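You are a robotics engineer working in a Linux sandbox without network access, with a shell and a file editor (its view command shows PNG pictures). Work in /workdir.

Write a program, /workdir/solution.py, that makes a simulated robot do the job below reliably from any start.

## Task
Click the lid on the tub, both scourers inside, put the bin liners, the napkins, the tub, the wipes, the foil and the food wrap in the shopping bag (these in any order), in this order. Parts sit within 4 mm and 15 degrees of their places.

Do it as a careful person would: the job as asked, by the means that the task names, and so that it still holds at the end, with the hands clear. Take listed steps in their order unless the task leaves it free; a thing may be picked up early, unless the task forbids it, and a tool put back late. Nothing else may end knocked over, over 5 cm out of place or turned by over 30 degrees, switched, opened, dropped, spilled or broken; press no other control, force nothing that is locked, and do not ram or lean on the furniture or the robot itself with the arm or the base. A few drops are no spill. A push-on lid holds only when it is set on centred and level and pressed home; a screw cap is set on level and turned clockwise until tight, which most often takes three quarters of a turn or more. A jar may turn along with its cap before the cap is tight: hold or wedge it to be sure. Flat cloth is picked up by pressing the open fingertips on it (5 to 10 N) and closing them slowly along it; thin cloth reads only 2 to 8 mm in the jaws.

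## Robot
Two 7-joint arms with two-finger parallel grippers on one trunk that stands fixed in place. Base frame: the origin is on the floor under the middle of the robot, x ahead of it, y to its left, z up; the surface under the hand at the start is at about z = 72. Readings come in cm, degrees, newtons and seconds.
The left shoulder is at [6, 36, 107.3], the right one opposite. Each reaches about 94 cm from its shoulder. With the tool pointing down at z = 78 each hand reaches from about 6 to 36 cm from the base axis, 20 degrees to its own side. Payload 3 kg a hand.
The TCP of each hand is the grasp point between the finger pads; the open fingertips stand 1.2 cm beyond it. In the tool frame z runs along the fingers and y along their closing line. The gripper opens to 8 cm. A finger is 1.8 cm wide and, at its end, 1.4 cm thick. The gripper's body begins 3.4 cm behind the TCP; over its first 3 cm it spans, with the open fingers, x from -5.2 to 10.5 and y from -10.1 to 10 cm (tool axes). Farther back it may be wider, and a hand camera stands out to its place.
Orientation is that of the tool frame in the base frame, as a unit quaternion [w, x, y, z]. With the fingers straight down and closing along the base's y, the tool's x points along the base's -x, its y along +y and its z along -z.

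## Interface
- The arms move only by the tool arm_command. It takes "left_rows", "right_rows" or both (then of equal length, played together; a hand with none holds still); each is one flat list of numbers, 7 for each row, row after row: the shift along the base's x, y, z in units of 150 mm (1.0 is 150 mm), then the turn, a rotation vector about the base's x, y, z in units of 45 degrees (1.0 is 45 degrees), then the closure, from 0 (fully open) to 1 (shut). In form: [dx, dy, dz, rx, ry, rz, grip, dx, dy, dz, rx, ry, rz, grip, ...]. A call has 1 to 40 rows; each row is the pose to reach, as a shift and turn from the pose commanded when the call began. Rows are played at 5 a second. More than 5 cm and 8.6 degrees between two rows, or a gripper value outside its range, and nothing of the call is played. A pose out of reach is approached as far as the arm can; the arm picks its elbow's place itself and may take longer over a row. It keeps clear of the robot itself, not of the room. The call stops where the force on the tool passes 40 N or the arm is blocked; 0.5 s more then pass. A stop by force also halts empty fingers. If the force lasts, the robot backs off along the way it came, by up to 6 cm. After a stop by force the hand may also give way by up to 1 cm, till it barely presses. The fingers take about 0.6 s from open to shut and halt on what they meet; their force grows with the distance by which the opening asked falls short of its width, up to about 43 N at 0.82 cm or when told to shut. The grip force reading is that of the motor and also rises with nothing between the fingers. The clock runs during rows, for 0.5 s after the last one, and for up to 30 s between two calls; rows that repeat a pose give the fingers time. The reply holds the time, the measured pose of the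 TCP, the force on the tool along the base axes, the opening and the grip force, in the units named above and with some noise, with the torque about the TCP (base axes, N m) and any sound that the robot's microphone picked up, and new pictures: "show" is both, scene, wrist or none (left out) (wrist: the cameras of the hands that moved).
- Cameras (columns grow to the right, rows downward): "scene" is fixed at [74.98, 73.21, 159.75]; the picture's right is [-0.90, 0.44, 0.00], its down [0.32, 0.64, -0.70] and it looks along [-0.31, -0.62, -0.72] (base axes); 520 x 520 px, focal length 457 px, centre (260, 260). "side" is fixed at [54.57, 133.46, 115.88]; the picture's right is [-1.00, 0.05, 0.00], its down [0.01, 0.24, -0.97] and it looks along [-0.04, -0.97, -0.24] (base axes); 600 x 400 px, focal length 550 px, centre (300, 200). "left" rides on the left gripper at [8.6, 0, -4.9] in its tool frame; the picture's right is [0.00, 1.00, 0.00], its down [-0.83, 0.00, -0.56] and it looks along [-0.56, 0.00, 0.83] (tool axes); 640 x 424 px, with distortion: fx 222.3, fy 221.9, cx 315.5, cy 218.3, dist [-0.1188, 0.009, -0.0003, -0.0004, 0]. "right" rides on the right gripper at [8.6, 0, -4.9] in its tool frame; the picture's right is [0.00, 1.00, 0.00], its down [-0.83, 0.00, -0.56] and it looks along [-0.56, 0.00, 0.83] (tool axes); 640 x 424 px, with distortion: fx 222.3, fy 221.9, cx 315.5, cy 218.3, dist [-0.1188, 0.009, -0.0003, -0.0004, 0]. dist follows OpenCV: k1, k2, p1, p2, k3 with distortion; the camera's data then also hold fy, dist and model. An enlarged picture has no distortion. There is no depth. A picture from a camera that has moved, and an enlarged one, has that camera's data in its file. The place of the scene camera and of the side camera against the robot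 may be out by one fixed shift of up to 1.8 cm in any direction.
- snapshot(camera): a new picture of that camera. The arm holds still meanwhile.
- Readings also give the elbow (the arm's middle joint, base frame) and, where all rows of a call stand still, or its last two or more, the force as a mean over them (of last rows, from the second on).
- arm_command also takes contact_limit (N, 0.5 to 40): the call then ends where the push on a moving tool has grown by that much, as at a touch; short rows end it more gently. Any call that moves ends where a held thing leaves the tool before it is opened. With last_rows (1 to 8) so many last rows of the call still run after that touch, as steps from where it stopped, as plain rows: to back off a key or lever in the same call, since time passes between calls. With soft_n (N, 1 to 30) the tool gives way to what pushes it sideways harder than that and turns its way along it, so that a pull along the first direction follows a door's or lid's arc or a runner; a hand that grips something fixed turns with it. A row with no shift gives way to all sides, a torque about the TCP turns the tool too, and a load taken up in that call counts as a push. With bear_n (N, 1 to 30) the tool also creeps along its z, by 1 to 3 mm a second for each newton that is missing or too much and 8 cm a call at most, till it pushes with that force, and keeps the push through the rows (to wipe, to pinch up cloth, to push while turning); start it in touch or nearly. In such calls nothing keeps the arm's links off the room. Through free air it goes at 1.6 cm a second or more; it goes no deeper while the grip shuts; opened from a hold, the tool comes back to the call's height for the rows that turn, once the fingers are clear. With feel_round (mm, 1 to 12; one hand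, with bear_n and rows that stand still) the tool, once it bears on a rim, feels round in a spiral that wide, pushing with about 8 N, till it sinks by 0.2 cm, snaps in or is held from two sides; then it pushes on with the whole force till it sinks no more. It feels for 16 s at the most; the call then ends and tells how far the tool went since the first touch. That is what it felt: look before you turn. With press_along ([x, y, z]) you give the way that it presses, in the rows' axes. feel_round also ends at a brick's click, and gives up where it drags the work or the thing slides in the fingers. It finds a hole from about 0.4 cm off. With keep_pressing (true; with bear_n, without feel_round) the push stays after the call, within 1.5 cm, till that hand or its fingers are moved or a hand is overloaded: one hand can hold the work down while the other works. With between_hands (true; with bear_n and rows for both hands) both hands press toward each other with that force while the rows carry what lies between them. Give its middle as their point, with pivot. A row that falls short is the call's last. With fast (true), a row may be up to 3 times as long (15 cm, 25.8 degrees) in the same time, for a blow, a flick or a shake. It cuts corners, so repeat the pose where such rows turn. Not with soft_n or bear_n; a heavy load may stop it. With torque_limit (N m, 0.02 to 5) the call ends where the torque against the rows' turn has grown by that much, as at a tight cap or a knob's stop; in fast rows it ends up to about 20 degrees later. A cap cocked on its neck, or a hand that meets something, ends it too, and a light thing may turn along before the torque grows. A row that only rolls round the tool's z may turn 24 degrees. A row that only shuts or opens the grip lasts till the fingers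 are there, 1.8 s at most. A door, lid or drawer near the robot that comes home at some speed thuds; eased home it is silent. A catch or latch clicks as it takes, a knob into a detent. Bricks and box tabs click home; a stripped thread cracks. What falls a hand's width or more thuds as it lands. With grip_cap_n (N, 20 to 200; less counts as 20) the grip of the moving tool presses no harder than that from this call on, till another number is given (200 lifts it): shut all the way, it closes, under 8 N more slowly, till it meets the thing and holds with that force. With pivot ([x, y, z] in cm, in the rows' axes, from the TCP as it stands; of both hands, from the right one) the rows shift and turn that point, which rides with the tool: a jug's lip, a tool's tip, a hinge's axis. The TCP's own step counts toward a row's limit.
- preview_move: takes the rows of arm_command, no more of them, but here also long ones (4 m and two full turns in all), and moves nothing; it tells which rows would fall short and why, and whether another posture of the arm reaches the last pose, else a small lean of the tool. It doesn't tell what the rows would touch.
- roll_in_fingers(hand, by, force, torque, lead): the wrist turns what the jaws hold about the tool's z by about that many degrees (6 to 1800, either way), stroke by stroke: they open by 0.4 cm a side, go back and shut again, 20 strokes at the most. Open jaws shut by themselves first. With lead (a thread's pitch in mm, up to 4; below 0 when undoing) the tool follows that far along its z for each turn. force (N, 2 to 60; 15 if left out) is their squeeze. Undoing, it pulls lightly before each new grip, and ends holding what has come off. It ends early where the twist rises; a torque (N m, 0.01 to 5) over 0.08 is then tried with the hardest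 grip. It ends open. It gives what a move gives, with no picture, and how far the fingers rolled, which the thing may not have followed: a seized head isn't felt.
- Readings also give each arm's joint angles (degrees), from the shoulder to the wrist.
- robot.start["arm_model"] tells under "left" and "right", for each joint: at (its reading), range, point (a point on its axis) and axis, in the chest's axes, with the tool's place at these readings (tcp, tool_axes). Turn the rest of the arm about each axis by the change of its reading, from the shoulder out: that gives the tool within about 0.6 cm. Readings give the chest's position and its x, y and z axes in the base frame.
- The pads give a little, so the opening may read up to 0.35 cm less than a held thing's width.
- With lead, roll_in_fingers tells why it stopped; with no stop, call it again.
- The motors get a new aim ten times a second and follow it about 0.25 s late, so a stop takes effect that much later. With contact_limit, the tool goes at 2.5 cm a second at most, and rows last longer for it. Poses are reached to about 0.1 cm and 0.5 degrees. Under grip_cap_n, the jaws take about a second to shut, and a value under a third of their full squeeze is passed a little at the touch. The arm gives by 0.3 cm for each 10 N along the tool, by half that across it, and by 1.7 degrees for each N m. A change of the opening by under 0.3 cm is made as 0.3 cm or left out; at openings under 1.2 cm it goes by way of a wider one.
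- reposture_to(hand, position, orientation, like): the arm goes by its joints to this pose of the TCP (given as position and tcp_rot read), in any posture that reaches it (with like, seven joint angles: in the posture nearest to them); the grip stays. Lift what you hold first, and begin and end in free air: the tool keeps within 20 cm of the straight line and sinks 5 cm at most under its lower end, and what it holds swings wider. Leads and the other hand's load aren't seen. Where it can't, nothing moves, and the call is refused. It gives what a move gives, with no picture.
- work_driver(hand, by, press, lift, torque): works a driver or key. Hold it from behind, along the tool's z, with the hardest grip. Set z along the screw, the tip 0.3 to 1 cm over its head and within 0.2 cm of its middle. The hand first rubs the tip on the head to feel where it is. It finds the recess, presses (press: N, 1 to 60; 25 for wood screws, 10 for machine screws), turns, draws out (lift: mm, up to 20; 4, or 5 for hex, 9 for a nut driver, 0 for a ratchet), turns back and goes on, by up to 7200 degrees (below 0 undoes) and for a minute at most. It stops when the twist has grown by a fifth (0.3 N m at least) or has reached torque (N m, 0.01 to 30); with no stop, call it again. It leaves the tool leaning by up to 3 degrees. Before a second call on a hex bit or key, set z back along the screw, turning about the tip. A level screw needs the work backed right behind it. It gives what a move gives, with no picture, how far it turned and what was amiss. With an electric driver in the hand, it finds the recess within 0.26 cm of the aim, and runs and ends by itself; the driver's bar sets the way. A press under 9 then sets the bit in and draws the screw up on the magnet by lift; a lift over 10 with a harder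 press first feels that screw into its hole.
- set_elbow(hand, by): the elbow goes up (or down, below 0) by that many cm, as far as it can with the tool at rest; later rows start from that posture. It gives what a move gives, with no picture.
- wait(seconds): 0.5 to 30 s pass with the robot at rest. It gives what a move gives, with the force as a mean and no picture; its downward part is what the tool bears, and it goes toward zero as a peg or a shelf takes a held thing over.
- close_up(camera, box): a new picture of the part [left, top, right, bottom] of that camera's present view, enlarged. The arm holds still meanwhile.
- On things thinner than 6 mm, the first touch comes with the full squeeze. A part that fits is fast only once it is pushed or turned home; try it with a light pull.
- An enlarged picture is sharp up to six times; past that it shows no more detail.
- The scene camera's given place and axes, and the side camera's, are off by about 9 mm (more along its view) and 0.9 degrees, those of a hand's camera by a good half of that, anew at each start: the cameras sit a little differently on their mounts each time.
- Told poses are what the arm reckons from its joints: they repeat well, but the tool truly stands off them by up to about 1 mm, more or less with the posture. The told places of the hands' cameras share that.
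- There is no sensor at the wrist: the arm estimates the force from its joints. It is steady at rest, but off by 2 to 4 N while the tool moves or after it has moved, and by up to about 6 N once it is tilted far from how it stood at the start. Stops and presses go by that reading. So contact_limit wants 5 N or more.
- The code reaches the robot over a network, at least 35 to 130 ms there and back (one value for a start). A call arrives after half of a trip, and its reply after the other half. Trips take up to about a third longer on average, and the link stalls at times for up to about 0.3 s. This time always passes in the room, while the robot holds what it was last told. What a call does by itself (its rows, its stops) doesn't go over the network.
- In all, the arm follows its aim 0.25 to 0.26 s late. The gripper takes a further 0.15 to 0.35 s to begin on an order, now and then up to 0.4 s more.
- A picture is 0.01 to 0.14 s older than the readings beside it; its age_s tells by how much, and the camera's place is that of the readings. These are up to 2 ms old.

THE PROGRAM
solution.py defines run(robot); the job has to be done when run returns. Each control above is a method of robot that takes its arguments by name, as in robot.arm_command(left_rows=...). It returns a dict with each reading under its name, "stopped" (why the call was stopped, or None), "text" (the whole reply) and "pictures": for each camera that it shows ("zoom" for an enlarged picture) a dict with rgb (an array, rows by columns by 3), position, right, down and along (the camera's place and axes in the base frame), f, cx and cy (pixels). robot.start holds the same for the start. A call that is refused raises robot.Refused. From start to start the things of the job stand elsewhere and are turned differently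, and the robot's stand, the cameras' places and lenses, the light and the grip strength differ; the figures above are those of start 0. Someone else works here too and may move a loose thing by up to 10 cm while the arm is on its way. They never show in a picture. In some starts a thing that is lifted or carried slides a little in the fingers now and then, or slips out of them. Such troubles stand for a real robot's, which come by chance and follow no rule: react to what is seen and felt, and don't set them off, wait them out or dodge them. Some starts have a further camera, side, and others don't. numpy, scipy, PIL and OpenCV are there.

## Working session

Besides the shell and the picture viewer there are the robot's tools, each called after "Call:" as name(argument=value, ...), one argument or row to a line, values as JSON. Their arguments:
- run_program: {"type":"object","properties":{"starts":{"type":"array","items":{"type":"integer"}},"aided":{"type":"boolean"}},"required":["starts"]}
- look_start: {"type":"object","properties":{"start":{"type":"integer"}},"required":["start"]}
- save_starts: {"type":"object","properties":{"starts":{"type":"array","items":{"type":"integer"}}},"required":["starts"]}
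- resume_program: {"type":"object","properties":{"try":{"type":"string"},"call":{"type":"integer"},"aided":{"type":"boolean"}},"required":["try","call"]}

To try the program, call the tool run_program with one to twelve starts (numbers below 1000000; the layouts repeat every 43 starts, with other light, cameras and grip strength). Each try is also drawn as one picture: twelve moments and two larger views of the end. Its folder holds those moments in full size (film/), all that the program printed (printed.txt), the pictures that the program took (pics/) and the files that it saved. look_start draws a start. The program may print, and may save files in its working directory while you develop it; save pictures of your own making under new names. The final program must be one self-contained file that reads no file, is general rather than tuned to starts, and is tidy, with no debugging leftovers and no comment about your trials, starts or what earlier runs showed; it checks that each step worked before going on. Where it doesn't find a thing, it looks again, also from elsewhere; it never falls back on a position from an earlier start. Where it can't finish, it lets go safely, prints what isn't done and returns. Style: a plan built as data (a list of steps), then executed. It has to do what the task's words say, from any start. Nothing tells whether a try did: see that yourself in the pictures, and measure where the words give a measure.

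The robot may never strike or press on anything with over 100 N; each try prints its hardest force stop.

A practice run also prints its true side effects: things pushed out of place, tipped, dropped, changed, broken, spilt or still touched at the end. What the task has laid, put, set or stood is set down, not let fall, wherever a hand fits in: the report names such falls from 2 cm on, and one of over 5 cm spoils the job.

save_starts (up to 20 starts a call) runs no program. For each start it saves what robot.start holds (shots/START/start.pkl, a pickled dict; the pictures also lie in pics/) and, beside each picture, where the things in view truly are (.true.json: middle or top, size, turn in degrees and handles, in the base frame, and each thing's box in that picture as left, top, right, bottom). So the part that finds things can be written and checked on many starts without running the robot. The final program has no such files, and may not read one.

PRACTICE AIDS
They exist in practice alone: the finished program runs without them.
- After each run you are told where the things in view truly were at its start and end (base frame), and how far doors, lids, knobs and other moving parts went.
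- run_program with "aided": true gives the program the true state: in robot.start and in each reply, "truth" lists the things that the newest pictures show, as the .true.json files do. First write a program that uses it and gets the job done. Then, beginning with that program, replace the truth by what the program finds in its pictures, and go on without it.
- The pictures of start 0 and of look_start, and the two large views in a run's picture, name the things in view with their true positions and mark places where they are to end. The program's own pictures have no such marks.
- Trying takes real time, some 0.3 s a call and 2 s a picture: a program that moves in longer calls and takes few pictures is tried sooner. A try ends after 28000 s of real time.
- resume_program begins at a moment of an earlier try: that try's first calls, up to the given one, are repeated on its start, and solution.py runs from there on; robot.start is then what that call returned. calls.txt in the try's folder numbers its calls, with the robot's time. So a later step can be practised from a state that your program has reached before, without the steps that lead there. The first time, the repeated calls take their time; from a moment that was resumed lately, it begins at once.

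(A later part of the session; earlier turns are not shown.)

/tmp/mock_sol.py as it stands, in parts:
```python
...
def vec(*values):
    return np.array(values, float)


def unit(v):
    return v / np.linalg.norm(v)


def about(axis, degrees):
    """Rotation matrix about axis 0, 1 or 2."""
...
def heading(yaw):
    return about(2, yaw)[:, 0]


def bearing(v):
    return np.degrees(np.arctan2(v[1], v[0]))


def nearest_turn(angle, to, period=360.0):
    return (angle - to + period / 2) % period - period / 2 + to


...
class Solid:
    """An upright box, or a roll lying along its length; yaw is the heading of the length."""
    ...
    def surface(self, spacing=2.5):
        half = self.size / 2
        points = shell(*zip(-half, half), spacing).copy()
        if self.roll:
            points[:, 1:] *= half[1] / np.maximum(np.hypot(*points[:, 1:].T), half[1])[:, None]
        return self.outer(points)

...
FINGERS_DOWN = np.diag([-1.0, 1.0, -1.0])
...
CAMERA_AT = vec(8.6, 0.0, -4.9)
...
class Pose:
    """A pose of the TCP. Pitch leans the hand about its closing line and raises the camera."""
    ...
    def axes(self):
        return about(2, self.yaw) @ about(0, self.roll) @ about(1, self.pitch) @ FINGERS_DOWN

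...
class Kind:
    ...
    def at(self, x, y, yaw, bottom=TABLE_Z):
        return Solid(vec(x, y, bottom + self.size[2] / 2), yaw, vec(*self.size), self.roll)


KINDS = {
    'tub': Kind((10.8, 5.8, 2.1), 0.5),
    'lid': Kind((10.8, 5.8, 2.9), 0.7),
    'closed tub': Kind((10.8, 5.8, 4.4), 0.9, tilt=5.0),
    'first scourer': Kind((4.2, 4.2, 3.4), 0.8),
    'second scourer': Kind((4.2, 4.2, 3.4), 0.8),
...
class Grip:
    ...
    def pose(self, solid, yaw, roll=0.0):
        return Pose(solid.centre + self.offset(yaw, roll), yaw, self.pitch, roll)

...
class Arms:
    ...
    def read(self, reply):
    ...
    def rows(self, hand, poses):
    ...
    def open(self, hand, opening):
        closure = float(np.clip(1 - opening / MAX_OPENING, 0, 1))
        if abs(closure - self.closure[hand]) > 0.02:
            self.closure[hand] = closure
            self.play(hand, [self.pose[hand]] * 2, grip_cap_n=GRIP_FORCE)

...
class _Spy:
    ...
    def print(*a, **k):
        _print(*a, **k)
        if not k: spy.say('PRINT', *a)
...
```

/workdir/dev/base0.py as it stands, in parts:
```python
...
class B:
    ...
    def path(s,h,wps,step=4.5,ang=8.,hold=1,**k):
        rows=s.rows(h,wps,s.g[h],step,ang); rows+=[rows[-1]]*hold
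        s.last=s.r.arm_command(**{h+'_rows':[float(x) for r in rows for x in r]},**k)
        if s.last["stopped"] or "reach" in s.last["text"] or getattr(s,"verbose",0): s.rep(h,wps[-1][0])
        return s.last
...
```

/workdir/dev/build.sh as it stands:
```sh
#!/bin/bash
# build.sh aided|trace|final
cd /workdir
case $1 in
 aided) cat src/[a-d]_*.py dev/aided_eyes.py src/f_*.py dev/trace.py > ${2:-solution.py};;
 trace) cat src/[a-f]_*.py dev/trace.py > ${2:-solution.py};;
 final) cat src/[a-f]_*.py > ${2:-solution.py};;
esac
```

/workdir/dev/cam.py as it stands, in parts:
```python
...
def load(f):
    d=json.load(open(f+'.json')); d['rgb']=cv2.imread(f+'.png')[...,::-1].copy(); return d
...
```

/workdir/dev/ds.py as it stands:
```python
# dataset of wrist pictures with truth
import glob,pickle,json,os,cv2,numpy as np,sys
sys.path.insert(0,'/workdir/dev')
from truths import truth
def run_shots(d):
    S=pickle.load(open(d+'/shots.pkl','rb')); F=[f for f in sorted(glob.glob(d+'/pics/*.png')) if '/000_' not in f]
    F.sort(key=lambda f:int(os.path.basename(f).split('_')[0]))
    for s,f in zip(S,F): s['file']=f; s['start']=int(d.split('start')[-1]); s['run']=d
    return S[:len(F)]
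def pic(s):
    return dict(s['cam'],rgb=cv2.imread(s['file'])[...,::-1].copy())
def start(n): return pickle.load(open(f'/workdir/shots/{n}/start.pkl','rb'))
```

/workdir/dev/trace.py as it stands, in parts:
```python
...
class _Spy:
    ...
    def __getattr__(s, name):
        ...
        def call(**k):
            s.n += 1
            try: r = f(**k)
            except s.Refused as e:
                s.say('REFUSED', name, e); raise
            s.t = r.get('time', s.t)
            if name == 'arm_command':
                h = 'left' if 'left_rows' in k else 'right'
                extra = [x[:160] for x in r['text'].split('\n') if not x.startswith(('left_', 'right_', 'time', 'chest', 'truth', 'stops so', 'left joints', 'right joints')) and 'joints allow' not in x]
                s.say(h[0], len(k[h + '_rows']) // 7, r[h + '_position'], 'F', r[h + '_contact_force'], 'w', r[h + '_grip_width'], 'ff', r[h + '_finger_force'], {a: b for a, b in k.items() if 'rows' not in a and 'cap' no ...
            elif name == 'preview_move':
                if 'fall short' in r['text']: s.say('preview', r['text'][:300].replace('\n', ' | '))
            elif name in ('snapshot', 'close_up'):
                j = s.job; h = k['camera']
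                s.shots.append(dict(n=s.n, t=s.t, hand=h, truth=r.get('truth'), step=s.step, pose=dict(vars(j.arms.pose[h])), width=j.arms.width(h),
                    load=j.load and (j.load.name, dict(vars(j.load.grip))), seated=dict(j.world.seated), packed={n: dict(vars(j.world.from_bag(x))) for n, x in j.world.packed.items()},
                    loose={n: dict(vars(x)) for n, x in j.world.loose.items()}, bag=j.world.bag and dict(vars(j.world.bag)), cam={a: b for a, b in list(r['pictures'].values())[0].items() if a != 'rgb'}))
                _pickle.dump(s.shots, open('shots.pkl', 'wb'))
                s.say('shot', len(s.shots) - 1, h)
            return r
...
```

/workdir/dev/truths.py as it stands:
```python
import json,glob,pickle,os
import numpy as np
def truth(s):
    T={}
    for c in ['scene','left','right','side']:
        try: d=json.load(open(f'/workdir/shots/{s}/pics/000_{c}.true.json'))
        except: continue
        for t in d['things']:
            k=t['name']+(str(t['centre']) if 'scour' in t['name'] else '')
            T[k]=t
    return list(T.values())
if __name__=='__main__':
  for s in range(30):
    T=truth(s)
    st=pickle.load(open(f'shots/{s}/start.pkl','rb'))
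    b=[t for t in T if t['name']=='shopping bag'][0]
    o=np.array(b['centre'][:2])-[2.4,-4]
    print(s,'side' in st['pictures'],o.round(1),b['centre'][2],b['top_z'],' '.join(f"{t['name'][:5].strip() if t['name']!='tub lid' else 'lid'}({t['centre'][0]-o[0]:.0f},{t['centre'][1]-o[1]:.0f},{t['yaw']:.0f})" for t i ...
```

View /tmp/a.png

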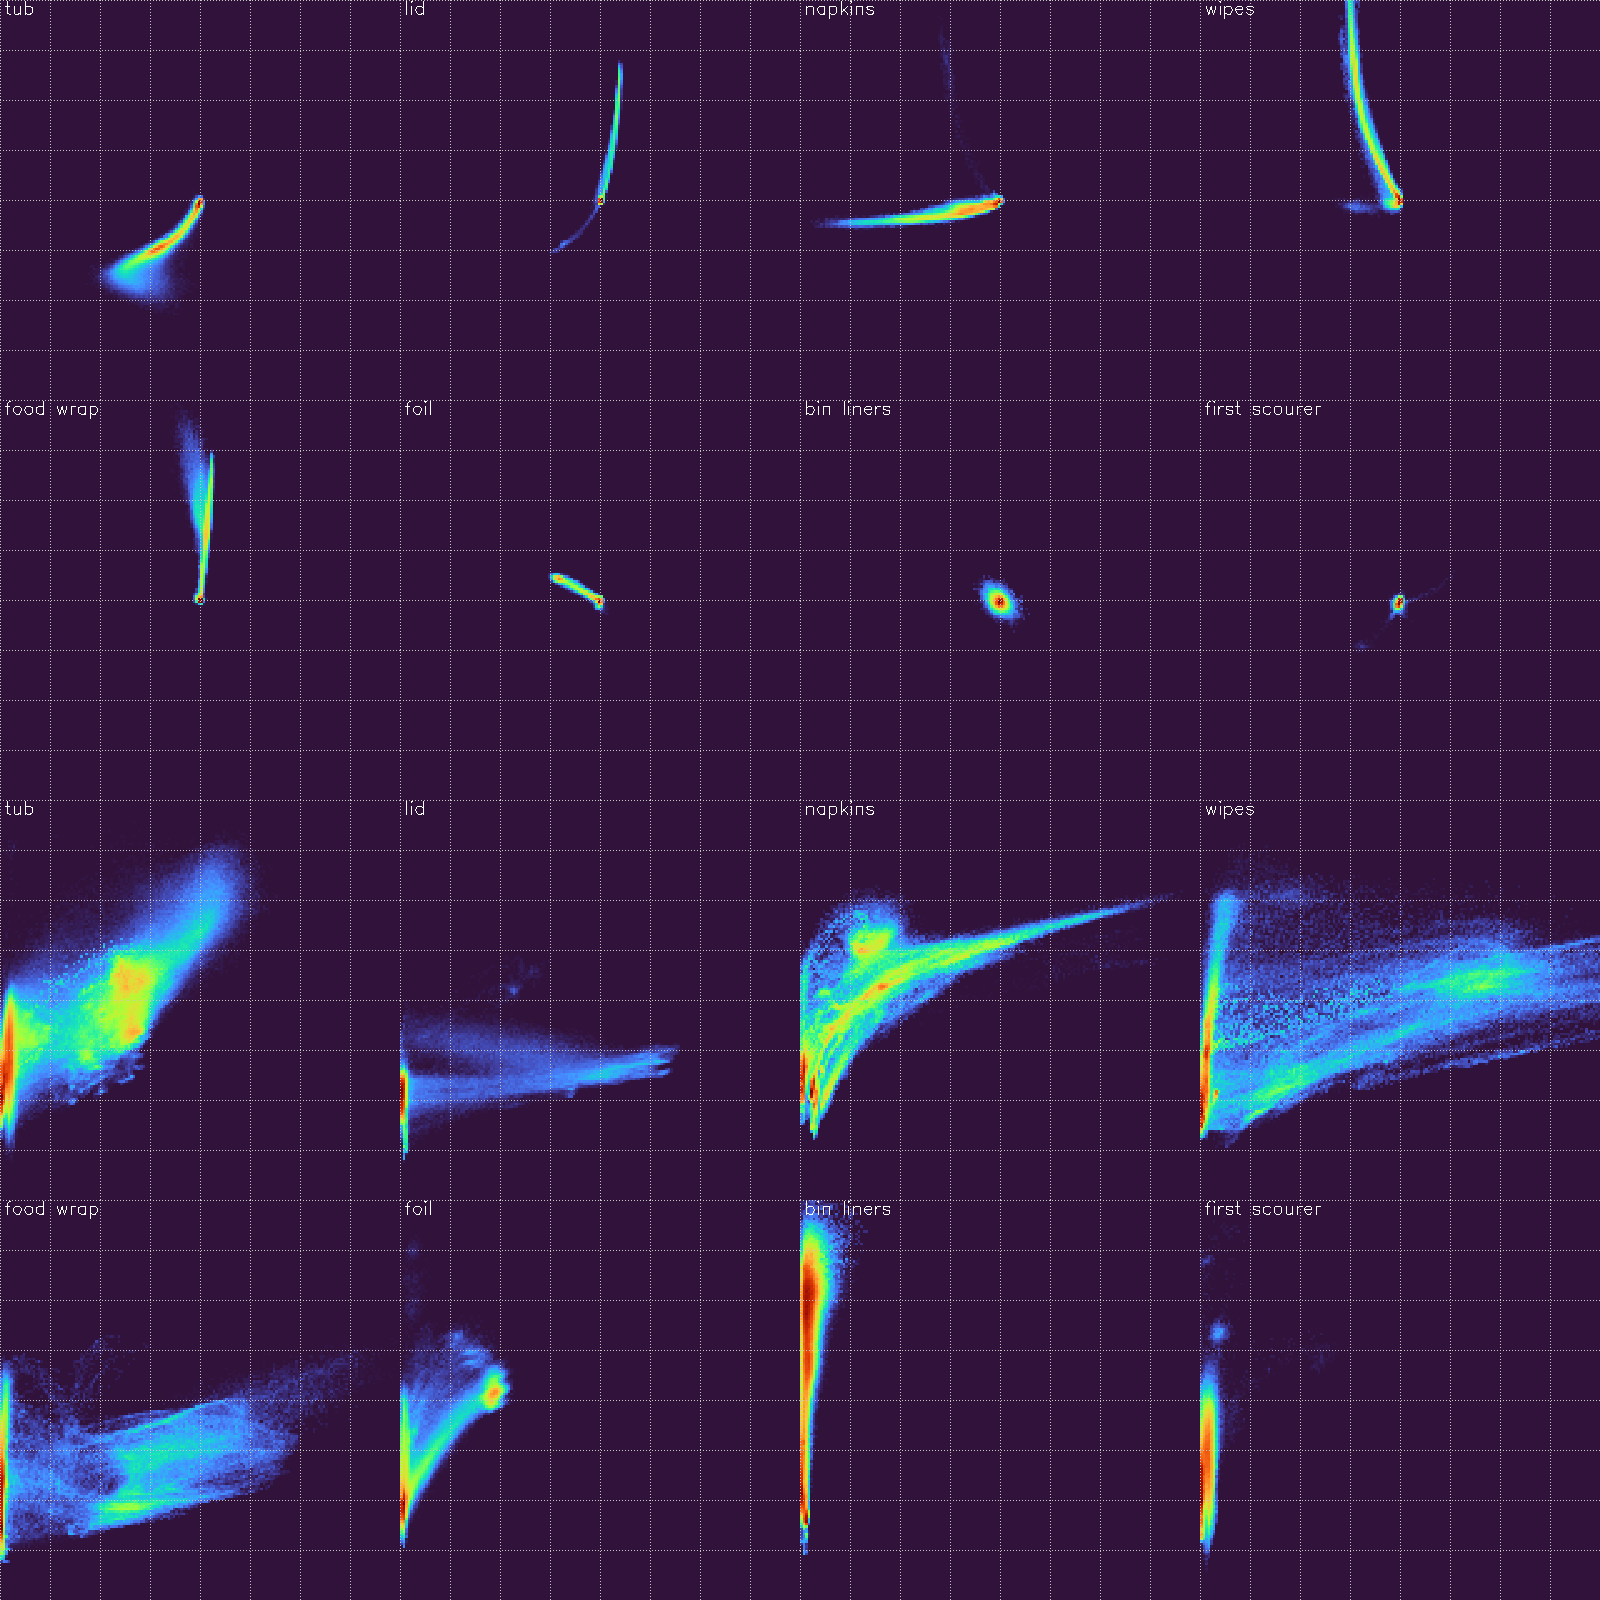

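```bash
cd /workdir; export OMP_NUM_THREADS=1; cat > src/e_eyes.py <<'E'


# --------------------------------------------------------------------------- seeing

# Hue, its tolerance and the least saturation of each product colour.
COLOURS = {'blue': (219, 14, 0.3), 'amber': (46, 7, 0.35), 'yellow': (56, 9, 0.25), 'lime': (92, 22, 0.25),
           'green': (146, 22, 0.16), 'teal': (192, 16, 0.13), 'red': (356, 18, 0.3)}


def ramp(values, low, high):
    return np.clip((values - low) / (high - low), 0, 1)


class View:
    """One picture of a hand camera: its geometry, and maps of the cues that tell things apart."""

    def __init__(self, picture, pose, mount):
        self.pose = pose
        turn = pose.axes @ mount[0] @ pose.axes.T
        self.eye = picture['position'] + pose.axes @ mount[1]
        self.axes = np.array([picture['right'], picture['down'], picture['along']]) @ turn.T
        self.lens = np.array([[picture['f'], 0, picture['cx']], [0, picture['fy'], picture['cy']], [0, 0, 1]])
        self.distortion = np.asarray(picture['dist'], float)
        rgb = cv2.GaussianBlur(picture['rgb'].astype(np.float32), (0, 0), 0.8) + 4
        sample = rgb[:2 * len(rgb) // 3:4, ::4].reshape(-1, 3)
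        sample = sample[sample.sum(1) >= np.percentile(sample.sum(1), 40)]
        cast = np.median(sample / sample.mean(1, keepdims=True), axis=0)
        self.rgb = rgb / (cast * np.median(sample.mean(1)))
        self.hsv = cv2.cvtColor(self.rgb, cv2.COLOR_RGB2HSV)
        self.light = np.log(self.rgb.mean(2))
        self.cues = {'light': 3 * self.light, 'dark': -self.light, 'edge': 3 * self.light}

    def cue(self, name):
        if name not in self.cues:
            hue, saturation = self.hsv[..., 0], self.hsv[..., 1]
            if name == 'black':
                cue = ramp(-self.light, 0.5, 1.3) * (1 - ramp(saturation, 0.15, 0.3))
            elif name == 'steel':
                grain = np.abs(self.light - cv2.GaussianBlur(self.light, (0, 0), 2.0))
                grain = cv2.morphologyEx(grain, cv2.MORPH_CLOSE, np.ones((3, 3)))
                cue = ramp(cv2.medianBlur(grain, 5), 0.02, 0.08) * (1 - ramp(saturation, 0.15, 0.3))
            else:
                middle, tolerance, least = COLOURS[name]
                off = np.abs(nearest_turn(hue - middle, 0))
                cue = (1 - ramp(off, 0.6 * tolerance, 1.4 * tolerance)) * ramp(saturation, 0.4 * least, 1.6 * least)
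            self.cues[name] = cue.astype(np.float32)
        return self.cues[name]

    def project(self, points):
        ahead = (points - self.eye) @ self.axes.T
        flat = ahead[:, :2] / np.maximum(ahead[:, 2:], 0.1)
        spread = (flat ** 2).sum(1, keepdims=True)
        flat = flat * (1 + self.distortion[0] * spread + self.distortion[1] * spread ** 2)
        return flat * self.lens.diagonal()[:2] + self.lens[:2, 2]

    def on_level(self, pixels, z):
        """Where the rays through the pixels meet that height; far off for those that do not."""
        flat = cv2.undistortPoints(np.reshape(pixels, (-1, 1, 2)).astype(float), self.lens, self.distortion)[:, 0]
        rays = np.column_stack([flat, np.ones(len(flat))]) @ self.axes
        return self.eye + rays * (z - self.eye[2]) / np.minimum(rays[:, 2:], -0.01)

    def in_frame(self, pixels):
        return ((pixels > 3) & (pixels < np.subtract(self.light.shape[::-1], 4))).all(1)

    def outline(self, corners, number):
        """Points along the outline of a convex shape as this camera sees it, and their tangents."""
        rays = corners - self.eye
        ahead = unit((rays / np.linalg.norm(rays, axis=1, keepdims=True)).mean(0))
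        right = unit(np.cross(self.axes[1], ahead))
        flat = rays @ np.transpose([right, np.cross(ahead, right)]) / np.maximum(rays @ ahead, 0.01)[:, None]
        ring = corners[cv2.convexHull(flat.astype(np.float32), returnPoints=False)[:, 0]]
        sides = np.roll(ring, -1, axis=0) - ring
        lengths = np.linalg.norm(sides, axis=1)
        along = (np.arange(number) + 0.5) * lengths.sum() / number
        side = np.searchsorted(lengths.cumsum(), along)
        tangents = sides[side] / lengths[side, None]
        return ring[side] + tangents * (along - (lengths.cumsum() - lengths)[side])[:, None], tangents

    def steps(self, cue, pixels, normals, offsets):
        """How well the cue steps down going outwards, at half-pixel offsets along each normal."""
        probes = (pixels[:, None] + offsets[:, None] * normals[:, None]).astype(np.float32)
        inside, outside = (cv2.remap(self.cue(cue), probes + side * normals[:, None].astype(np.float32), None,
                                     cv2.INTER_LINEAR, borderMode=cv2.BORDER_REPLICATE) for side in (-1.5, 1.5))
        step = np.abs(inside - outside) if cue == 'edge' else np.maximum(inside - outside, 0)
        return 1.3 * step / (step + 0.35)


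@dataclass
class Match:
    values: np.ndarray
    score: float = 0.0      # how much of the outline in sight the picture bears out
    seen: float = 0.0       # how much of the outline is in sight


@lru_cache(maxsize=None)
def lattice(dimensions):
    return np.array(sorted(product(range(-4, 5), repeat=dimensions), key=np.linalg.norm), float)


def match(view, parts, place, values, spans, in_sight, rounds=4):
    """Search ever more finely for the values that lay the parts' outlines on the picture.

    Each part is a cue and the corners of a convex shape; place(values) gives their turn and shift.
    """
    values, strides, found = np.array(values, float), np.array(spans, float) / 4, None
    for _ in range(rounds):
        turn, shift = place(values)
        points, tangents = (np.vstack(rows) for rows in zip(*(view.outline(corners @ turn.T + shift, 60)
                                                              for _, corners in parts)))
        pixels = view.project(points)
        shown = view.in_frame(pixels) & in_sight(points)
        if shown.mean() < 0.15:
            return Match(values)
        points, pixels, part = points[shown], pixels[shown], np.flatnonzero(shown) // 60
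        normals = (view.project(points + 0.01 * tangents[shown]) - pixels) @ [[0, -1], [1, 0]]
        normals /= np.linalg.norm(normals, axis=1, keepdims=True) + 1e-9
        own = (points - shift) @ turn
        moves = np.array([5 * ((view.project(own @ moved.T + to) - pixels) * normals).sum(1)
                          for moved, to in map(place, values + np.diag(strides) / 5)])
        reach = int(min(8 * np.abs(moves).sum(0).max() + 2, 200))
        offsets = np.arange(-reach, reach + 1) / 2
        steps = np.vstack([view.steps(parts[i][0], pixels[part == i], normals[part == i], offsets)
                           for i in np.unique(part)])
        blur = np.linalg.norm(moves, axis=0).mean()
        steps = ndimage.maximum_filter1d(steps, 1 + 2 * int(0.6 * blur))
        trials = lattice(len(values))
        index = np.clip(np.rint(2 * trials @ moves).astype(int) + reach, 0, 2 * reach)
        scores = steps[np.arange(len(steps)), index].mean(1)
        best = scores.argmax()
        values = values + trials[best] * strides
        found = Match(values, scores[best], shown.mean())
        strides = strides / 2.6
    return found
E
cat > dev/eye.py <<'E'
import sys,os,pickle,importlib.util,numpy as np,time
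sys.path.insert(0,'/workdir/dev')
os.system(f'/workdir/dev/build.sh final /tmp/es{os.getpid()}.py')
sp=importlib.util.spec_from_file_location('es',f'/tmp/es{os.getpid()}.py'); M=importlib.util.module_from_spec(sp); sys.modules['es']=M; sp.loader.exec_module(M)
from es import *
from ds import *
cv2.setNumThreads(1)
np.set_printoptions(precision=2,suppress=True,linewidth=200)
TRUE_NAMES={'tub lid':'lid','steel scourer':'first scourer'}
def true_solid(t):
    n=TRUE_NAMES.get(t['name'],t['name'])
    if n not in KINDS: return n,None
    yaw=t.get('yaw',0)+(90 if n in('wipes','food wrap','bin liners') else 0)
    if 'corners' in t:
        c=np.array(t['corners']); yaw=bearing(max([c[1]-c[0]+c[2]-c[3],c[2]-c[1]+c[3]-c[0]],key=np.linalg.norm))
    return n,Solid(vec(*t['centre']),yaw,vec(*KINDS[n].size),KINDS[n].roll)
def start_pose(s,h):
    w,x,y,z=s[h+'_tcp_rot']; turn=Rotation.from_quat([x,y,z,w])*Rotation.from_matrix(FINGERS_DOWN.T); yaw,roll,pitch=turn.as_euler('ZXY',degrees=True)
    return Pose(vec(*s[h+'_position']),yaw,pitch,roll)
NOMOUNT=(np.eye(3),np.zeros(3))
def runs(pat='01[024]_* 029_*'): return sorted(d for p in pat.split() for d in glob.glob('/workdir/runs/'+p))
E
cat > /tmp/s3.py <<'E'
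exec(open('/workdir/dev/eye.py').read())
s=start(1); v=View(s['pictures']['right'],start_pose(s,'right'),NOMOUNT)
px=np.array([(209.6,281.4),(230.4,281.8),(217.5,308.6),(198.2,308.6)])
P=v.on_level(px,72); e=(v.eye-v.pose.at)@v.pose.axes; r=(P-v.eye)@v.pose.axes
print(e, e+r*(0.9-e[0])/r[:,:1])
V=[View(s['pictures'][h],start_pose(s,h),NOMOUNT) for s in map(start,range(30)) for h in('left','right')]
AX=vec(-.56,0,.83)
def calib(v,q,g=(0,0,0,0),sp=(.8,.8,.8,1.2),rounds=5):
    y0,y1,z0,z1=q
    parts=[('dark',np.array([(.9,s*(4+y),z) for y in(y0,y1) for z in(z0,z1)])) for s in(1,-1)]
    def place(a):
        R=Rotation.from_rotvec(a[3]*AX,degrees=True).as_matrix().T
        return v.pose.axes@R, v.pose.at+v.pose.axes@(CAMERA_AT-R@(CAMERA_AT+a[:3]))
    return match(v,parts,place,g,sp,lambda p:True,rounds)
q=np.array([.3,1.15,-.6,1.2])
t=time.time(); R=[calib(v,q) for v in V]; print(time.time()-t)
A=np.array([r.values for r in R]); print(A.mean(0),A.std(0),np.percentile([r.score for r in R],[0,10,50,100]))
for it in range(3):
  for k in range(4):
    sc=[]
    for d in(-.06,0,.06):
        q2=q.copy(); q2[k]+=d; sc.append(np.mean([calib(v,q2,r.values,(.15,.15,.15,.3),2).score for v,r in zip(V[::3],R[::3])]))
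    q[k]+=(-.06,0,.06)[np.argmax(sc)]
  R=[calib(v,q) for v in V]; A=np.array([r.values for r in R]); print(q,A.mean(0),A.std(0),np.percentile([r.score for r in R],[0,10,50,100]))
print(np.linalg.norm(A[:,:3]-A[:,:3].mean(0),axis=1))
E
python3 /tmp/s3.py
```

```text
[ 8.67 -0.05 -4.85] [[ 0.9  -4.84  1.53]
 [ 0.9  -3.86  1.55]
 [ 0.9  -3.99  0.15]
 [ 0.9  -4.79  0.1 ]]
1.8197214603424072
[ 0.35 -0.   -0.24 -0.08] [0.45 0.33 0.49 0.57] [0.44 0.57 0.69 0.76]
[ 0.24  1.15 -0.54  1.14] [ 0.36 -0.01 -0.3  -0.07] [0.4  0.33 0.49 0.44] [0.46 0.72 0.81 0.88]
[ 0.24  1.21 -0.48  1.08] [ 0.42  0.   -0.33 -0.06] [0.39 0.35 0.5  0.42] [0.46 0.75 0.86 0.93]
[ 0.3   1.27 -0.42  1.14] [ 0.46  0.   -0.28 -0.04] [0.44 0.36 0.5  0.44] [0.44 0.69 0.87 0.93]
[0.24 0.89 0.75 0.83 0.88 0.72 0.5  0.76 0.37 0.52 0.66 0.76 0.18 0.19 1.6  0.71 0.59 0.15 0.62 0.75 0.72 0.64 0.26 0.68 0.53 0.53 0.81 0.4  1.06 1.4  1.12 1.21 0.77 0.34 1.13 0.78 1.28 0.7  0.34
 0.23 0.52 0.51 0.59 1.33 0.99 0.3  0.6  0.77 0.66 0.73 0.39 1.23 0.64 0.86 0.58 0.3  0.76 0.79 0.56 0.52]
```

```bash
cd /workdir; export OMP_NUM_THREADS=1; cat >> src/e_eyes.py <<'E'


def slab(length, width, heights, radius=0.0, shift=0.0):
    """Corners of a block with rounded upright edges."""
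    arc = [radius * (heading(angle)[:2] - 1) + [length / 2, width / 2] for angle in (0, 30, 60, 90)]
    return np.unique([(shift + a * x, b * y, z) for x, y in arc for a in (1, -1) for b in (1, -1) for z in heights], axis=0)


def drum(start, end, radius):
    return np.array([(x, *(radius * heading(angle)[:2])) for x in (start, end) for angle in range(0, 360, 15)])


def ball(radius, height):
    return np.vstack([drum(z, z, np.sqrt(radius ** 2 - z ** 2))[::2, ::-1] for z in np.linspace(-height, height, 9) / 2])


BALL = ball(2.1, 3.4)
TUB = np.vstack([slab(10.8, 5.8, (-1.05, 0.45), 0.8), slab(10.4, 5.4, (1.05,), 0.7)])
# The outlines by which each thing is known, about its middle; the first is the one searched for.
LOOKS = {
    'tub': [('blue', TUB)],
    'lid': [('amber', slab(4.9, 2.1, (1.45,)))],
    'closed tub': [('amber', slab(4.9, 2.1, (2.2,)))],
    'first scourer': [('steel', BALL), ('edge', BALL)],
    'second scourer': [('steel', BALL), ('edge', BALL)],
    'bin liners': [('black', drum(-4.25, 4.25, 2.6))],
    'napkins': [('teal', slab(11.0, 5.6, (-1.9, 1.9), 0.3))],
    'wipes': [('lime', np.vstack([slab(12.7, 5.9, (0.0,)), slab(9.0, 5.4, (-1.6, 1.6))]))],
    'foil': [('green', slab(4.6, 4.2, (2.1,), shift=8.45)), ('edge', slab(21.5, 4.2, (2.1,)))],
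    'food wrap': [('yellow', drum(3.5, 10.5, 2.1)), ('edge', drum(-10.5, 10.5, 2.1))],
}
E
cat > /tmp/s4.py <<'E'
exec(open('/workdir/dev/eye.py').read())
s=run_shots('/workdir/runs/029_start12')[3]; print(s['truth'])
# collect near, clear views of each thing
D={}
for d in runs():
    for s in run_shots(d):
        if s['load'] or not s['truth']: continue
        p=s['cam']; pose=Pose(**s['pose'])
        for t in s['truth']:
            n,so=true_solid(t)
            if n=='lid' and so.centre[2]>74.5 and 'closed tub' in s['loose']: n='closed tub'; so=KINDS[n].at(*so.centre[:2],so.yaw,so.top-4.4)
            if not so or not (n in s['loose'] or 'scour' in n) or abs(so.bottom-72)>.25 or 'corners' in t: continue
            q=(so.centre-pose.at)@pose.axes
            if abs(q[1])<q[2]*.7+2 and 4<q[2]<45 and -3<q[0]<q[2]*.7+2: D.setdefault(n,[]).append((s,so))
print({n:len(L) for n,L in D.items()})
pickle.dump({n:[(s,vars(so)) for s,so in L] for n,L in D.items()},open('/tmp/clear.pkl','wb'))
E
python3 /tmp/s4.py
```

```text
[{'name': 'tub', 'centre': [69.3, 23.3, 73.0], 'size': [10.8, 5.8, 2.1], 'yaw': -108.0, 'tilt': 0, 'foot_top_z': [72.0, 74.1]}, {'name': 'steel scourer', 'centre': [50.6, 34.2, 73.7], 'size': [4.2, 4.2, 3.4], 'yaw': 61.0, 'tilt': 0, 'foot_top_z': [72.0, 75.4]}, {'name': 'steel scourer', 'centre': [52.4, 19.6, 73.7], 'size': [4.2, 4.2, 3.4], 'yaw': 50.0, 'tilt': 0, 'foot_top_z': [72.0, 75.4]}, {'name': 'tub lid', 'centre': [64.0, 38.0, 73.4], 'size': [10.8, 5.8, 2.9], 'yaw': -130.0, 'tilt': 0, 'foot_top_z': [72.0, 74.9]}, {'name': 'bin liners', 'centre': [80.4, 18.5, 74.6], 'size': [5.2, 5.2, 8.5], 'yaw': 107.0, 'tilt': 90, 'foot_top_z': [72.0, 77.2]}, {'name': 'shopping bag', 'centre': [62.4, -4.0, 79.2], 'corners': [[50.7, 12.0, 72.0], [50.7, -20.0, 72.0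], [86.0, -9.0, 87.2], [85.6, 1.2, 86.4]], 'top_z': 90.0}, {'name': 'napkins', 'centre': [85.0, -24.5, 74.1], 'size': [11.0, 5.6, 4.2], 'yaw': 144.0, 'tilt': 0, 'foot_top_z': [72.0, 76.2]}, {'name': 'wipes', 'centre': [84.2, -50.7, 73.6], 'size': [5.9, 12.7, 3.3], 'yaw': 31.0, 'tilt': 0, 'foot_top_z': [72.0, 75.3]}, {'name': 'foil', 'centre': [52.6, -41.1, 74.1], 'size': [21.5, 4.2, 4.2], 'yaw': -95.0, 'tilt': 0, 'foot_top_z': [72.0, 76.2]}, {'name': 'food wrap', 'centre': [60.5, -41.2, 74.1], 'size': [4.2, 21.0, 4.2], 'yaw': -174.0, 'tilt': 0, 'foot_top_z': [72.0, 76.2]}]
{'first scourer': 164, 'lid': 64, 'bin liners': 85, 'foil': 112, 'food wrap': 64, 'tub': 124, 'closed tub': 90, 'wipes': 71, 'napkins': 52}
```

```bash
cd /workdir; export OMP_NUM_THREADS=1; cat >> dev/eye.py <<'E'
AX=vec(-.56,0,.83)
def calib(v,q,g=(0,0,0,0),sp=(.8,.8,.8,1.2),rounds=5):
    x,y0,y1,z0,z1=q
    parts=[('dark',np.array([(x,s*(4+y),z) for y in(y0,y1) for z in(z0,z1)])) for s in(1,-1)]
    def place(a):
        R=Rotation.from_rotvec(a[3]*AX,degrees=True).as_matrix().T
        return v.pose.axes@R, v.pose.at+v.pose.axes@(CAMERA_AT-R@(CAMERA_AT+a[:3]))
    return match(v,parts,place,g,sp,lambda p:True,rounds)
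def mount_of(a): return Rotation.from_rotvec(a[3]*AX,degrees=True).as_matrix(),a[:3]
def draw(v,parts,turn,shift,im,col=(0,0,255),k=1):
    for c,P in parts:
        for u,w in v.project(v.outline(P@turn.T+shift,60)[0]):
            if abs(u)<2000 and abs(w)<2000: cv2.circle(im,(int(u*k+k/2),int(w*k+k/2)),1,col,-1)
E
cat > /tmp/s5.py <<'E'
exec(open('/workdir/dev/eye.py').read())
D=pickle.load(open('/tmp/clear.pkl','rb'))
V={(n,h):View(start(n)['pictures'][h],start_pose(start(n),h),NOMOUNT) for n in range(30) for h in('left','right')}
q=np.array([.5,.27,1.22,-.15,1.42])
def allc(q): return {k:calib(v,q) for k,v in V.items()}
R=allc(q)
for it in range(4):
  for k in range(1,5):
    sc=[]; st=.05 if it<2 else .025
    for d in(-st,0,st):
        q2=q.copy(); q2[k]+=d; sc.append(np.mean([calib(V[k],q2,R[k].values,(.15,.15,.15,.3),3).score for k in list(V)[::2]]))
    q[k]+=(-st,0,st)[np.argmax(sc)]
  R=allc(q); A=np.array([r.values for r in R.values()]); print(q,np.median(A,0),A.mean(0),A.std(0),np.percentile([r.score for r in R.values()],[0,10,50,100]))
print([(k,r.values,round(r.score,2)) for k,r in R.items() if r.score<.75])
for name in D:
    E=[]
    for s,so in D[name]:
        so=Solid(**so); v=View(pic(s),Pose(**s['pose']),mount_of(R[s['start'],s['hand']].values))
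        ms=[match(v,LOOKS[name],lambda a:(about(2,a[2]),vec(a[0],a[1],72+so.size[2]/2)),[*so.centre[:2],so.yaw+f],(1.2,1.2,6),lambda p:True) for f in((0,180) if 'fo' in name else (0,))]
        m=max(ms,key=lambda m:m.score); e=about(2,-v.pose.yaw)[:2,:2]@(m.values[:2]-so.centre[:2])
        E.append([*e,nearest_turn(m.values[2]-so.yaw,0,180),m.score,np.linalg.norm(v.eye-so.centre)])
    E=np.array(E)
    for nm,k in(('near',E[:,4]<22),('far',E[:,4]>=22)):
        if k.any(): e=E[k]; print(f'{name:14}',nm,k.sum(),'med',np.median(e,0),'mad',1.48*np.median(abs(e-np.median(e,0)),0)[:4],'p90',np.percentile(abs(e[:,:3]),90,axis=0),'score10',np.percentile(e[:,3],10).round(2))
E
python3 /tmp/s5.py
```

```text
[ 0.5   0.27  1.22 -0.1   1.42] [ 0.07  0.01 -0.02 -0.02] [ 0.07  0.02 -0.01  0.03] [0.43 0.34 0.48 0.39] [0.2  0.8  0.87 0.94]
[ 0.5   0.27  1.22 -0.1   1.42] [ 0.07  0.01 -0.02 -0.02] [ 0.07  0.02 -0.01  0.03] [0.43 0.34 0.48 0.39] [0.2  0.8  0.87 0.94]
[ 0.5   0.27  1.22 -0.1   1.42] [ 0.07  0.01 -0.02 -0.02] [ 0.07  0.02 -0.01  0.03] [0.43 0.34 0.48 0.39] [0.2  0.8  0.87 0.94]
[ 0.5   0.27  1.22 -0.1   1.42] [ 0.07  0.01 -0.02 -0.02] [ 0.07  0.02 -0.01  0.03] [0.43 0.34 0.48 0.39] [0.2  0.8  0.87 0.94]
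[((14, 'right'), array([-1.08, -0.71, -0.63, -0.64]), np.float32(0.2)), ((17, 'left'), array([-0.17,  0.87, -0.49,  0.08]), np.float32(0.65)), ((21, 'right'), array([ 0.03,  0.3 , -0.42,  0.1 ]), np.float32(0.36)), ((22, 'left'), array([0.08, 0.35, 0.72, 0.02]), np.float32(0.6)), ((25, 'right'), array([-0.14, -0.37,  0.89, -0.31]), np.float32(0.64)), ((26, 'right'), array([-0.8 , -0.27, -0.29,  1.02]), np.float32(0.48))]
first scourer  near 62 med [-0.19 -0.01  0.73  0.65 15.6 ] mad [0.15 0.12 4.02 0.03] p90 [0.39 0.19 7.13] score10 0.62
first scourer  far 102 med [-0.12  0.    0.04  0.74 33.91] mad [0.16 0.13 5.38 0.04] p90 [0.32 0.27 7.28] score10 0.63
lid            near 29 med [-0.2   0.02  0.    0.92 15.65] mad [0.05 0.06 0.51 0.01] p90 [0.33 0.12 0.67] score10 0.91
lid            far 35 med [-0.19 -0.04  0.22  0.92 44.16] mad [0.29 0.04 0.59 0.01] p90 [0.38 0.09 1.47] score10 0.91
bin liners     near 26 med [ 0.03 -0.01 -0.18  0.45 15.65] mad [0.13 0.18 1.77 0.04] p90 [0.86 0.5  3.5 ] score10 0.38
bin liners     far 59 med [-0.13 -0.02  0.39  0.56 30.09] mad [0.24 0.14 2.53 0.11] p90 [1.19 0.83 4.01] score10 0.2
foil           near 20 med [-0.03 -0.01  0.13  0.69 15.95] mad [0.83 0.17 0.71 0.17] p90 [1.09 0.14 1.04] score10 0.51
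foil           far 92 med [ 0.15  0.02  0.28  0.82 43.74] mad [0.34 0.29 1.08 0.11] p90 [0.7  0.5  4.04] score10 0.56
food wrap      near 18 med [ 0.07  0.02  0.08  0.75 16.1 ] mad [0.46 0.14 0.28 0.04] p90 [0.61 0.2  0.76] score10 0.65
food wrap      far 46 med [-0.11  0.16  0.31  0.87 43.04] mad [0.13 0.17 0.42 0.04] p90 [0.41 0.29 1.06] score10 0.77
tub            near 72 med [-0.05  0.   -0.02  0.62 16.08] mad [0.1  0.08 0.55 0.08] p90 [0.2  0.14 1.16] score10 0.48
tub            far 52 med [-0.1   0.01  0.13  0.88 35.56] mad [0.15 0.07 0.68 0.06] p90 [0.38 0.15 1.05] score10 0.79
closed tub     near 51 med [-0.21  0.04  0.09  0.91 15.16] mad [0.15 0.08 0.45 0.03] p90 [0.33 0.12 0.92] score10 0.82
closed tub     far 39 med [-0.17  0.    0.    0.92 30.74] mad [0.2  0.1  0.72 0.01] p90 [0.39 0.21 1.02] score10 0.9
wipes          near 11 med [-0.09 -0.18 -0.15  0.44 15.04] mad [0.22 0.13 0.45 0.04] p90 [0.55 0.44 0.72] score10 0.38
wipes          far 60 med [-0.14  0.02  0.33  0.92 43.97] mad [0.3  0.22 0.36 0.02] p90 [0.43 0.5  0.72] score10 0.77
napkins        near 13 med [ 0.63 -0.   -0.3   0.4  15.6 ] mad [0.17 0.24 1.39 0.03] p90 [1.26 0.3  1.75] score10 0.36
napkins        far 39 med [ 0.35  0.12 -0.37  0.72 30.73] mad [0.18 0.18 0.44 0.08] p90 [0.68 0.4  1.25] score10 0.6
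```

```bash
cd /workdir; export OMP_NUM_THREADS=1; cat > /tmp/s6.py <<'E'
exec(open('/workdir/dev/eye.py').read())
D=pickle.load(open('/tmp/clear.pkl','rb'))
V={(n,h):View(start(n)['pictures'][h],start_pose(start(n),h),NOMOUNT) for n in range(30) for h in('left','right')}
q=np.array([.5,.27,1.22,-.1,1.42])
R={}
for k,v in V.items():
    R[k]=max((calib(v,q,(x,y,0,0),(.7,.7,1.3,1.2)) for x in(-.8,0,.8) for y in(-.8,0,.8)),key=lambda m:m.score)
print([(k,r.values,round(r.score,2)) for k,r in R.items() if r.score<.8])
A=np.array([r.values for r in R.values()]); print(A.mean(0),A.std(0),abs(A).max(0))
obs={}
for name in('lid','closed tub','tub'):
    for s,so in D[name]:
        so=Solid(**so); k=s['start'],s['hand']; v=View(pic(s),Pose(**s['pose']),mount_of(R[k].values)); z=72+so.size[2]/2
        m=match(v,LOOKS[name],lambda a:(about(2,a[2]),vec(a[0],a[1],z)),[*so.centre[:2],so.yaw],(1.2,1.2,6),lambda p:True)
        if m.score<.8: continue
        h=LOOKS[name][0][1][:,2].mean()
        for dx in(-2,2):
            Pm=vec(*m.values[:2],z+h)+dx*heading(m.values[2]); Pt=vec(*so.centre[:2],z+h)+dx*heading(so.yaw)
            ray=v.axes@(Pm-v.eye); p=s['cam']
            obs.setdefault(k,[]).append((ray/ray[2],(Pt-p['position'])@v.pose.axes,np.array([p['right'],p['down'],p['along']])@v.pose.axes,name))
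keys=[k for k in obs if len(obs[k])>=10]
def res(x,k):
    Rm=Rotation.from_rotvec(x[3:],degrees=True).as_matrix(); r=[]
    for ray,P,ax,n in obs[k]:
        c=(ax@Rm.T)@(P-x[:3]); r+=list((c[:2]-ray[:2]*c[2]))
    return np.r_[np.array(r)/.05,x[3:]/.5,x[:3]/.6]
for k in keys:
    o=least_squares(res,np.zeros(6),args=(k,),loss='soft_l1'); sd=np.sqrt(np.diag(np.linalg.inv(o.jac.T@o.jac)))
    # face centre by the true mount
    v=V[k]; Rp,t=mount_of(R[k].values); Rt=Rotation.from_rotvec(o.x[3:],degrees=True).as_matrix(); F=[]
    for s in(1,-1):
        d=Rt@Rp.T@(vec(.5,s*4.745,.66)-CAMERA_AT-t); e=CAMERA_AT+o.x[:3]; F.append((e,d))
    lam=2*4.745/(F[0][1][1]-F[1][1][1]); c=F[0][0]+lam*(F[0][1]+F[1][1])/2
    print(k,len(obs[k]),'true',o.x,'sd',sd,'fing',R[k].values,'face',c,'rms',(np.median(abs(o.fun[:-6]))*.05).round(3))
E
python3 /tmp/s6.py
```

```text
[((17, 'left'), array([-0.01,  0.86, -0.67,  0.06]), np.float32(0.79))]
[ 0.09  0.02 -0.01  0.01] [0.42 0.34 0.54 0.38] [1.22 0.86 1.15 0.93]
(0, 'left') 16 true [ 0.    0.06 -0.28  0.1  -0.25  0.52] sd [0.06 0.03 0.05 0.06 0.09 0.1 ] fing [ 0.12 -0.03 -0.14  0.11] face [0.36 0.01 0.48] rms 0.017
(1, 'left') 32 true [-0.21  0.35 -0.56  0.07 -0.09  0.11] sd [0.06 0.02 0.05 0.04 0.09 0.05] fing [-0.05  0.35 -0.59 -0.35] face [ 0.33 -0.04  0.68] rms 0.017
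(14, 'left') 36 true [-0.14  0.66 -0.55 -0.15 -0.    0.19] sd [0.07 0.03 0.04 0.06 0.13 0.08] fing [ 0.11  0.73 -0.64 -0.05] face [ 0.25 -0.08  0.75] rms 0.053
(17, 'left') 32 true [ 0.05  0.73 -0.8  -0.17 -0.42 -0.36] sd [0.09 0.03 0.03 0.05 0.15 0.08] fing [-0.01  0.86 -0.67  0.06] face [ 0.5  -0.05  0.47] rms 0.035
(27, 'left') 14 true [ 0.05  0.34 -0.36  0.47 -0.67  0.21] sd [0.09 0.05 0.07 0.07 0.14 0.12] fing [ 0.2   0.17 -0.46 -0.33] face [0.28 0.07 0.66] rms 0.024
(3, 'left') 28 true [ 0.39 -0.1  -0.18 -0.07  0.22  0.28] sd [0.06 0.04 0.04 0.06 0.09 0.07] fing [ 0.42 -0.24  0.12  0.19] face [0.49 0.11 0.39] rms 0.042
(8, 'left') 52 true [-0.09  0.21 -0.47  0.08  0.84 -0.18] sd [0.04 0.03 0.02 0.04 0.06 0.04] fing [ 0.37  0.13 -0.37 -0.22] face [0.13 0.08 0.69] rms 0.042
(4, 'left') 14 true [-0.41  0.36  0.1   0.01  0.27  0.11] sd [0.11 0.06 0.08 0.11 0.17 0.21] fing [-0.16  0.32  0.2  -0.07] face [0.27 0.02 0.6 ] rms 0.02
(2, 'left') 38 true [ 0.01  0.62 -0.43  0.07 -0.21 -0.27] sd [0.06 0.03 0.05 0.04 0.08 0.12] fing [ 0.1   0.65 -0.37 -0.31] face [ 0.39 -0.02  0.58] rms 0.029
(9, 'left') 20 true [-0.04  0.4   0.38 -0.38 -0.02  0.22] sd [0.08 0.06 0.06 0.11 0.12 0.18] fing [0.08 0.4  0.51 0.32] face [0.38 0.02 0.53] rms 0.057
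(11, 'left') 12 true [ 0.   -0.2  -0.31 -0.18 -0.24 -1.07] sd [0.16 0.06 0.1  0.13 0.22 0.19] fing [-0.21  0.03 -0.1  -0.44] face [ 0.69 -0.09  0.41] rms 0.036
(12, 'left') 18 true [ 0.12 -0.27  0.06  0.46  0.23  0.77] sd [0.08 0.04 0.05 0.06 0.12 0.11] fing [ 0.28 -0.4   0.21 -0.46] face [ 0.35 -0.06  0.54] rms 0.034
(5, 'left') 16 true [ 0.42 -0.16 -0.32 -0.37  0.19 -0.18] sd [0.1  0.04 0.06 0.07 0.17 0.1 ] fing [ 0.63 -0.15 -0.08  0.12] face [0.31 0.06 0.45] rms 0.033
(1, 'right') 10 true [ 0.13  0.06 -0.75  0.13  0.17  0.03] sd [0.14 0.07 0.11 0.12 0.22 0.34] fing [ 0.3   0.15 -0.69 -0.03] face [ 0.35 -0.11  0.62] rms 0.015
(10, 'left') 12 true [ 0.38 -0.21 -0.24 -0.43  0.01 -0.07] sd [0.09 0.07 0.06 0.12 0.16 0.24] fing [ 0.42 -0.11 -0.47  0.5 ] face [ 0.46 -0.01  0.88] rms 0.039
(17, 'right') 12 true [-0.51 -0.4   0.31 -0.52  0.21  0.3 ] sd [0.11 0.07 0.05 0.17 0.23 0.17] fing [-0.45 -0.31  0.62  0.57] face [ 0.46 -0.06  0.38] rms 0.03
```

```bash
cd /workdir; export OMP_NUM_THREADS=1; cat > /tmp/s7.py <<'E'
exec(open('/workdir/dev/eye.py').read())
q=np.array([.87,0,.9,-.5,.94]); R={}
for n in range(30):
  for h in('left','right'):
    v=View(start(n)['pictures'][h],start_pose(start(n),h),NOMOUNT)
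    R[n,h]=max((calib(v,q,(x,y,0,0),(.7,.7,1.3,1.2)) for x in(-.8,0,.8) for y in(-.8,0,.8)),key=lambda m:m.score)
A=np.array([r.values for r in R.values()]); print(A.mean(0),A.std(0),np.percentile([r.score for r in R.values()],[0,10,50]))
pickle.dump({k:mount_of(r.values) for k,r in R.items()},open('/tmp/mounts.pkl','wb'))
E
python3 /tmp/s7.py; cat > /tmp/s8.py <<'E'
exec(open('/workdir/dev/eye.py').read())
D=pickle.load(open('/tmp/clear.pkl','rb')); MT=pickle.load(open('/tmp/mounts.pkl','rb')); rows=[]
rng=np.random.default_rng(0)
for name in sys.argv[1:]:
    L=[(s,Solid(**so)) for s,so in D[name]]; L=[x for x in L if np.linalg.norm(x[1].centre-x[0]['cam']['position'])<24]; row=[]
    for i in rng.choice(len(L),5,replace=False):
        s,so=L[i]; p=pic(s); v=View(p,Pose(**s['pose']),MT[s['start'],s['hand']]); c=vec(*so.centre[:2],72+so.size[2]/2)
        f=max((0,180),key=lambda f:match(v,LOOKS[name],lambda a:(about(2,a[2]),vec(a[0],a[1],c[2])),[*c[:2],so.yaw+f],(.2,.2,1),lambda p:True,1).score)
        im=cv2.resize((np.clip(v.rgb*.6,0,1)**.8*255).astype(np.uint8)[...,::-1].copy(),None,fx=3,fy=3,interpolation=cv2.INTER_CUBIC); draw(v,LOOKS[name],about(2,so.yaw+f),c,im,k=3)
        uv=v.project(so.surface(3))*3; lo,hi=uv.min(0),uv.max(0); r=int((hi-lo).max()*1.15)
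        row.append(cv2.resize(cv2.getRectSubPix(im,(r,r),tuple((lo+hi)/2)),(360,360),interpolation=cv2.INTER_AREA))
    rows.append(np.hstack(row))
cv2.imwrite('/tmp/a.png',np.vstack(rows))
E
python3 /tmp/s8.py 'bin liners' napkins wipes foil 'food wrap'
```

```text
[-0.07  0.   -0.1  -0.02] [0.4  0.32 0.49 0.37] [0.48 0.84 0.87]
```

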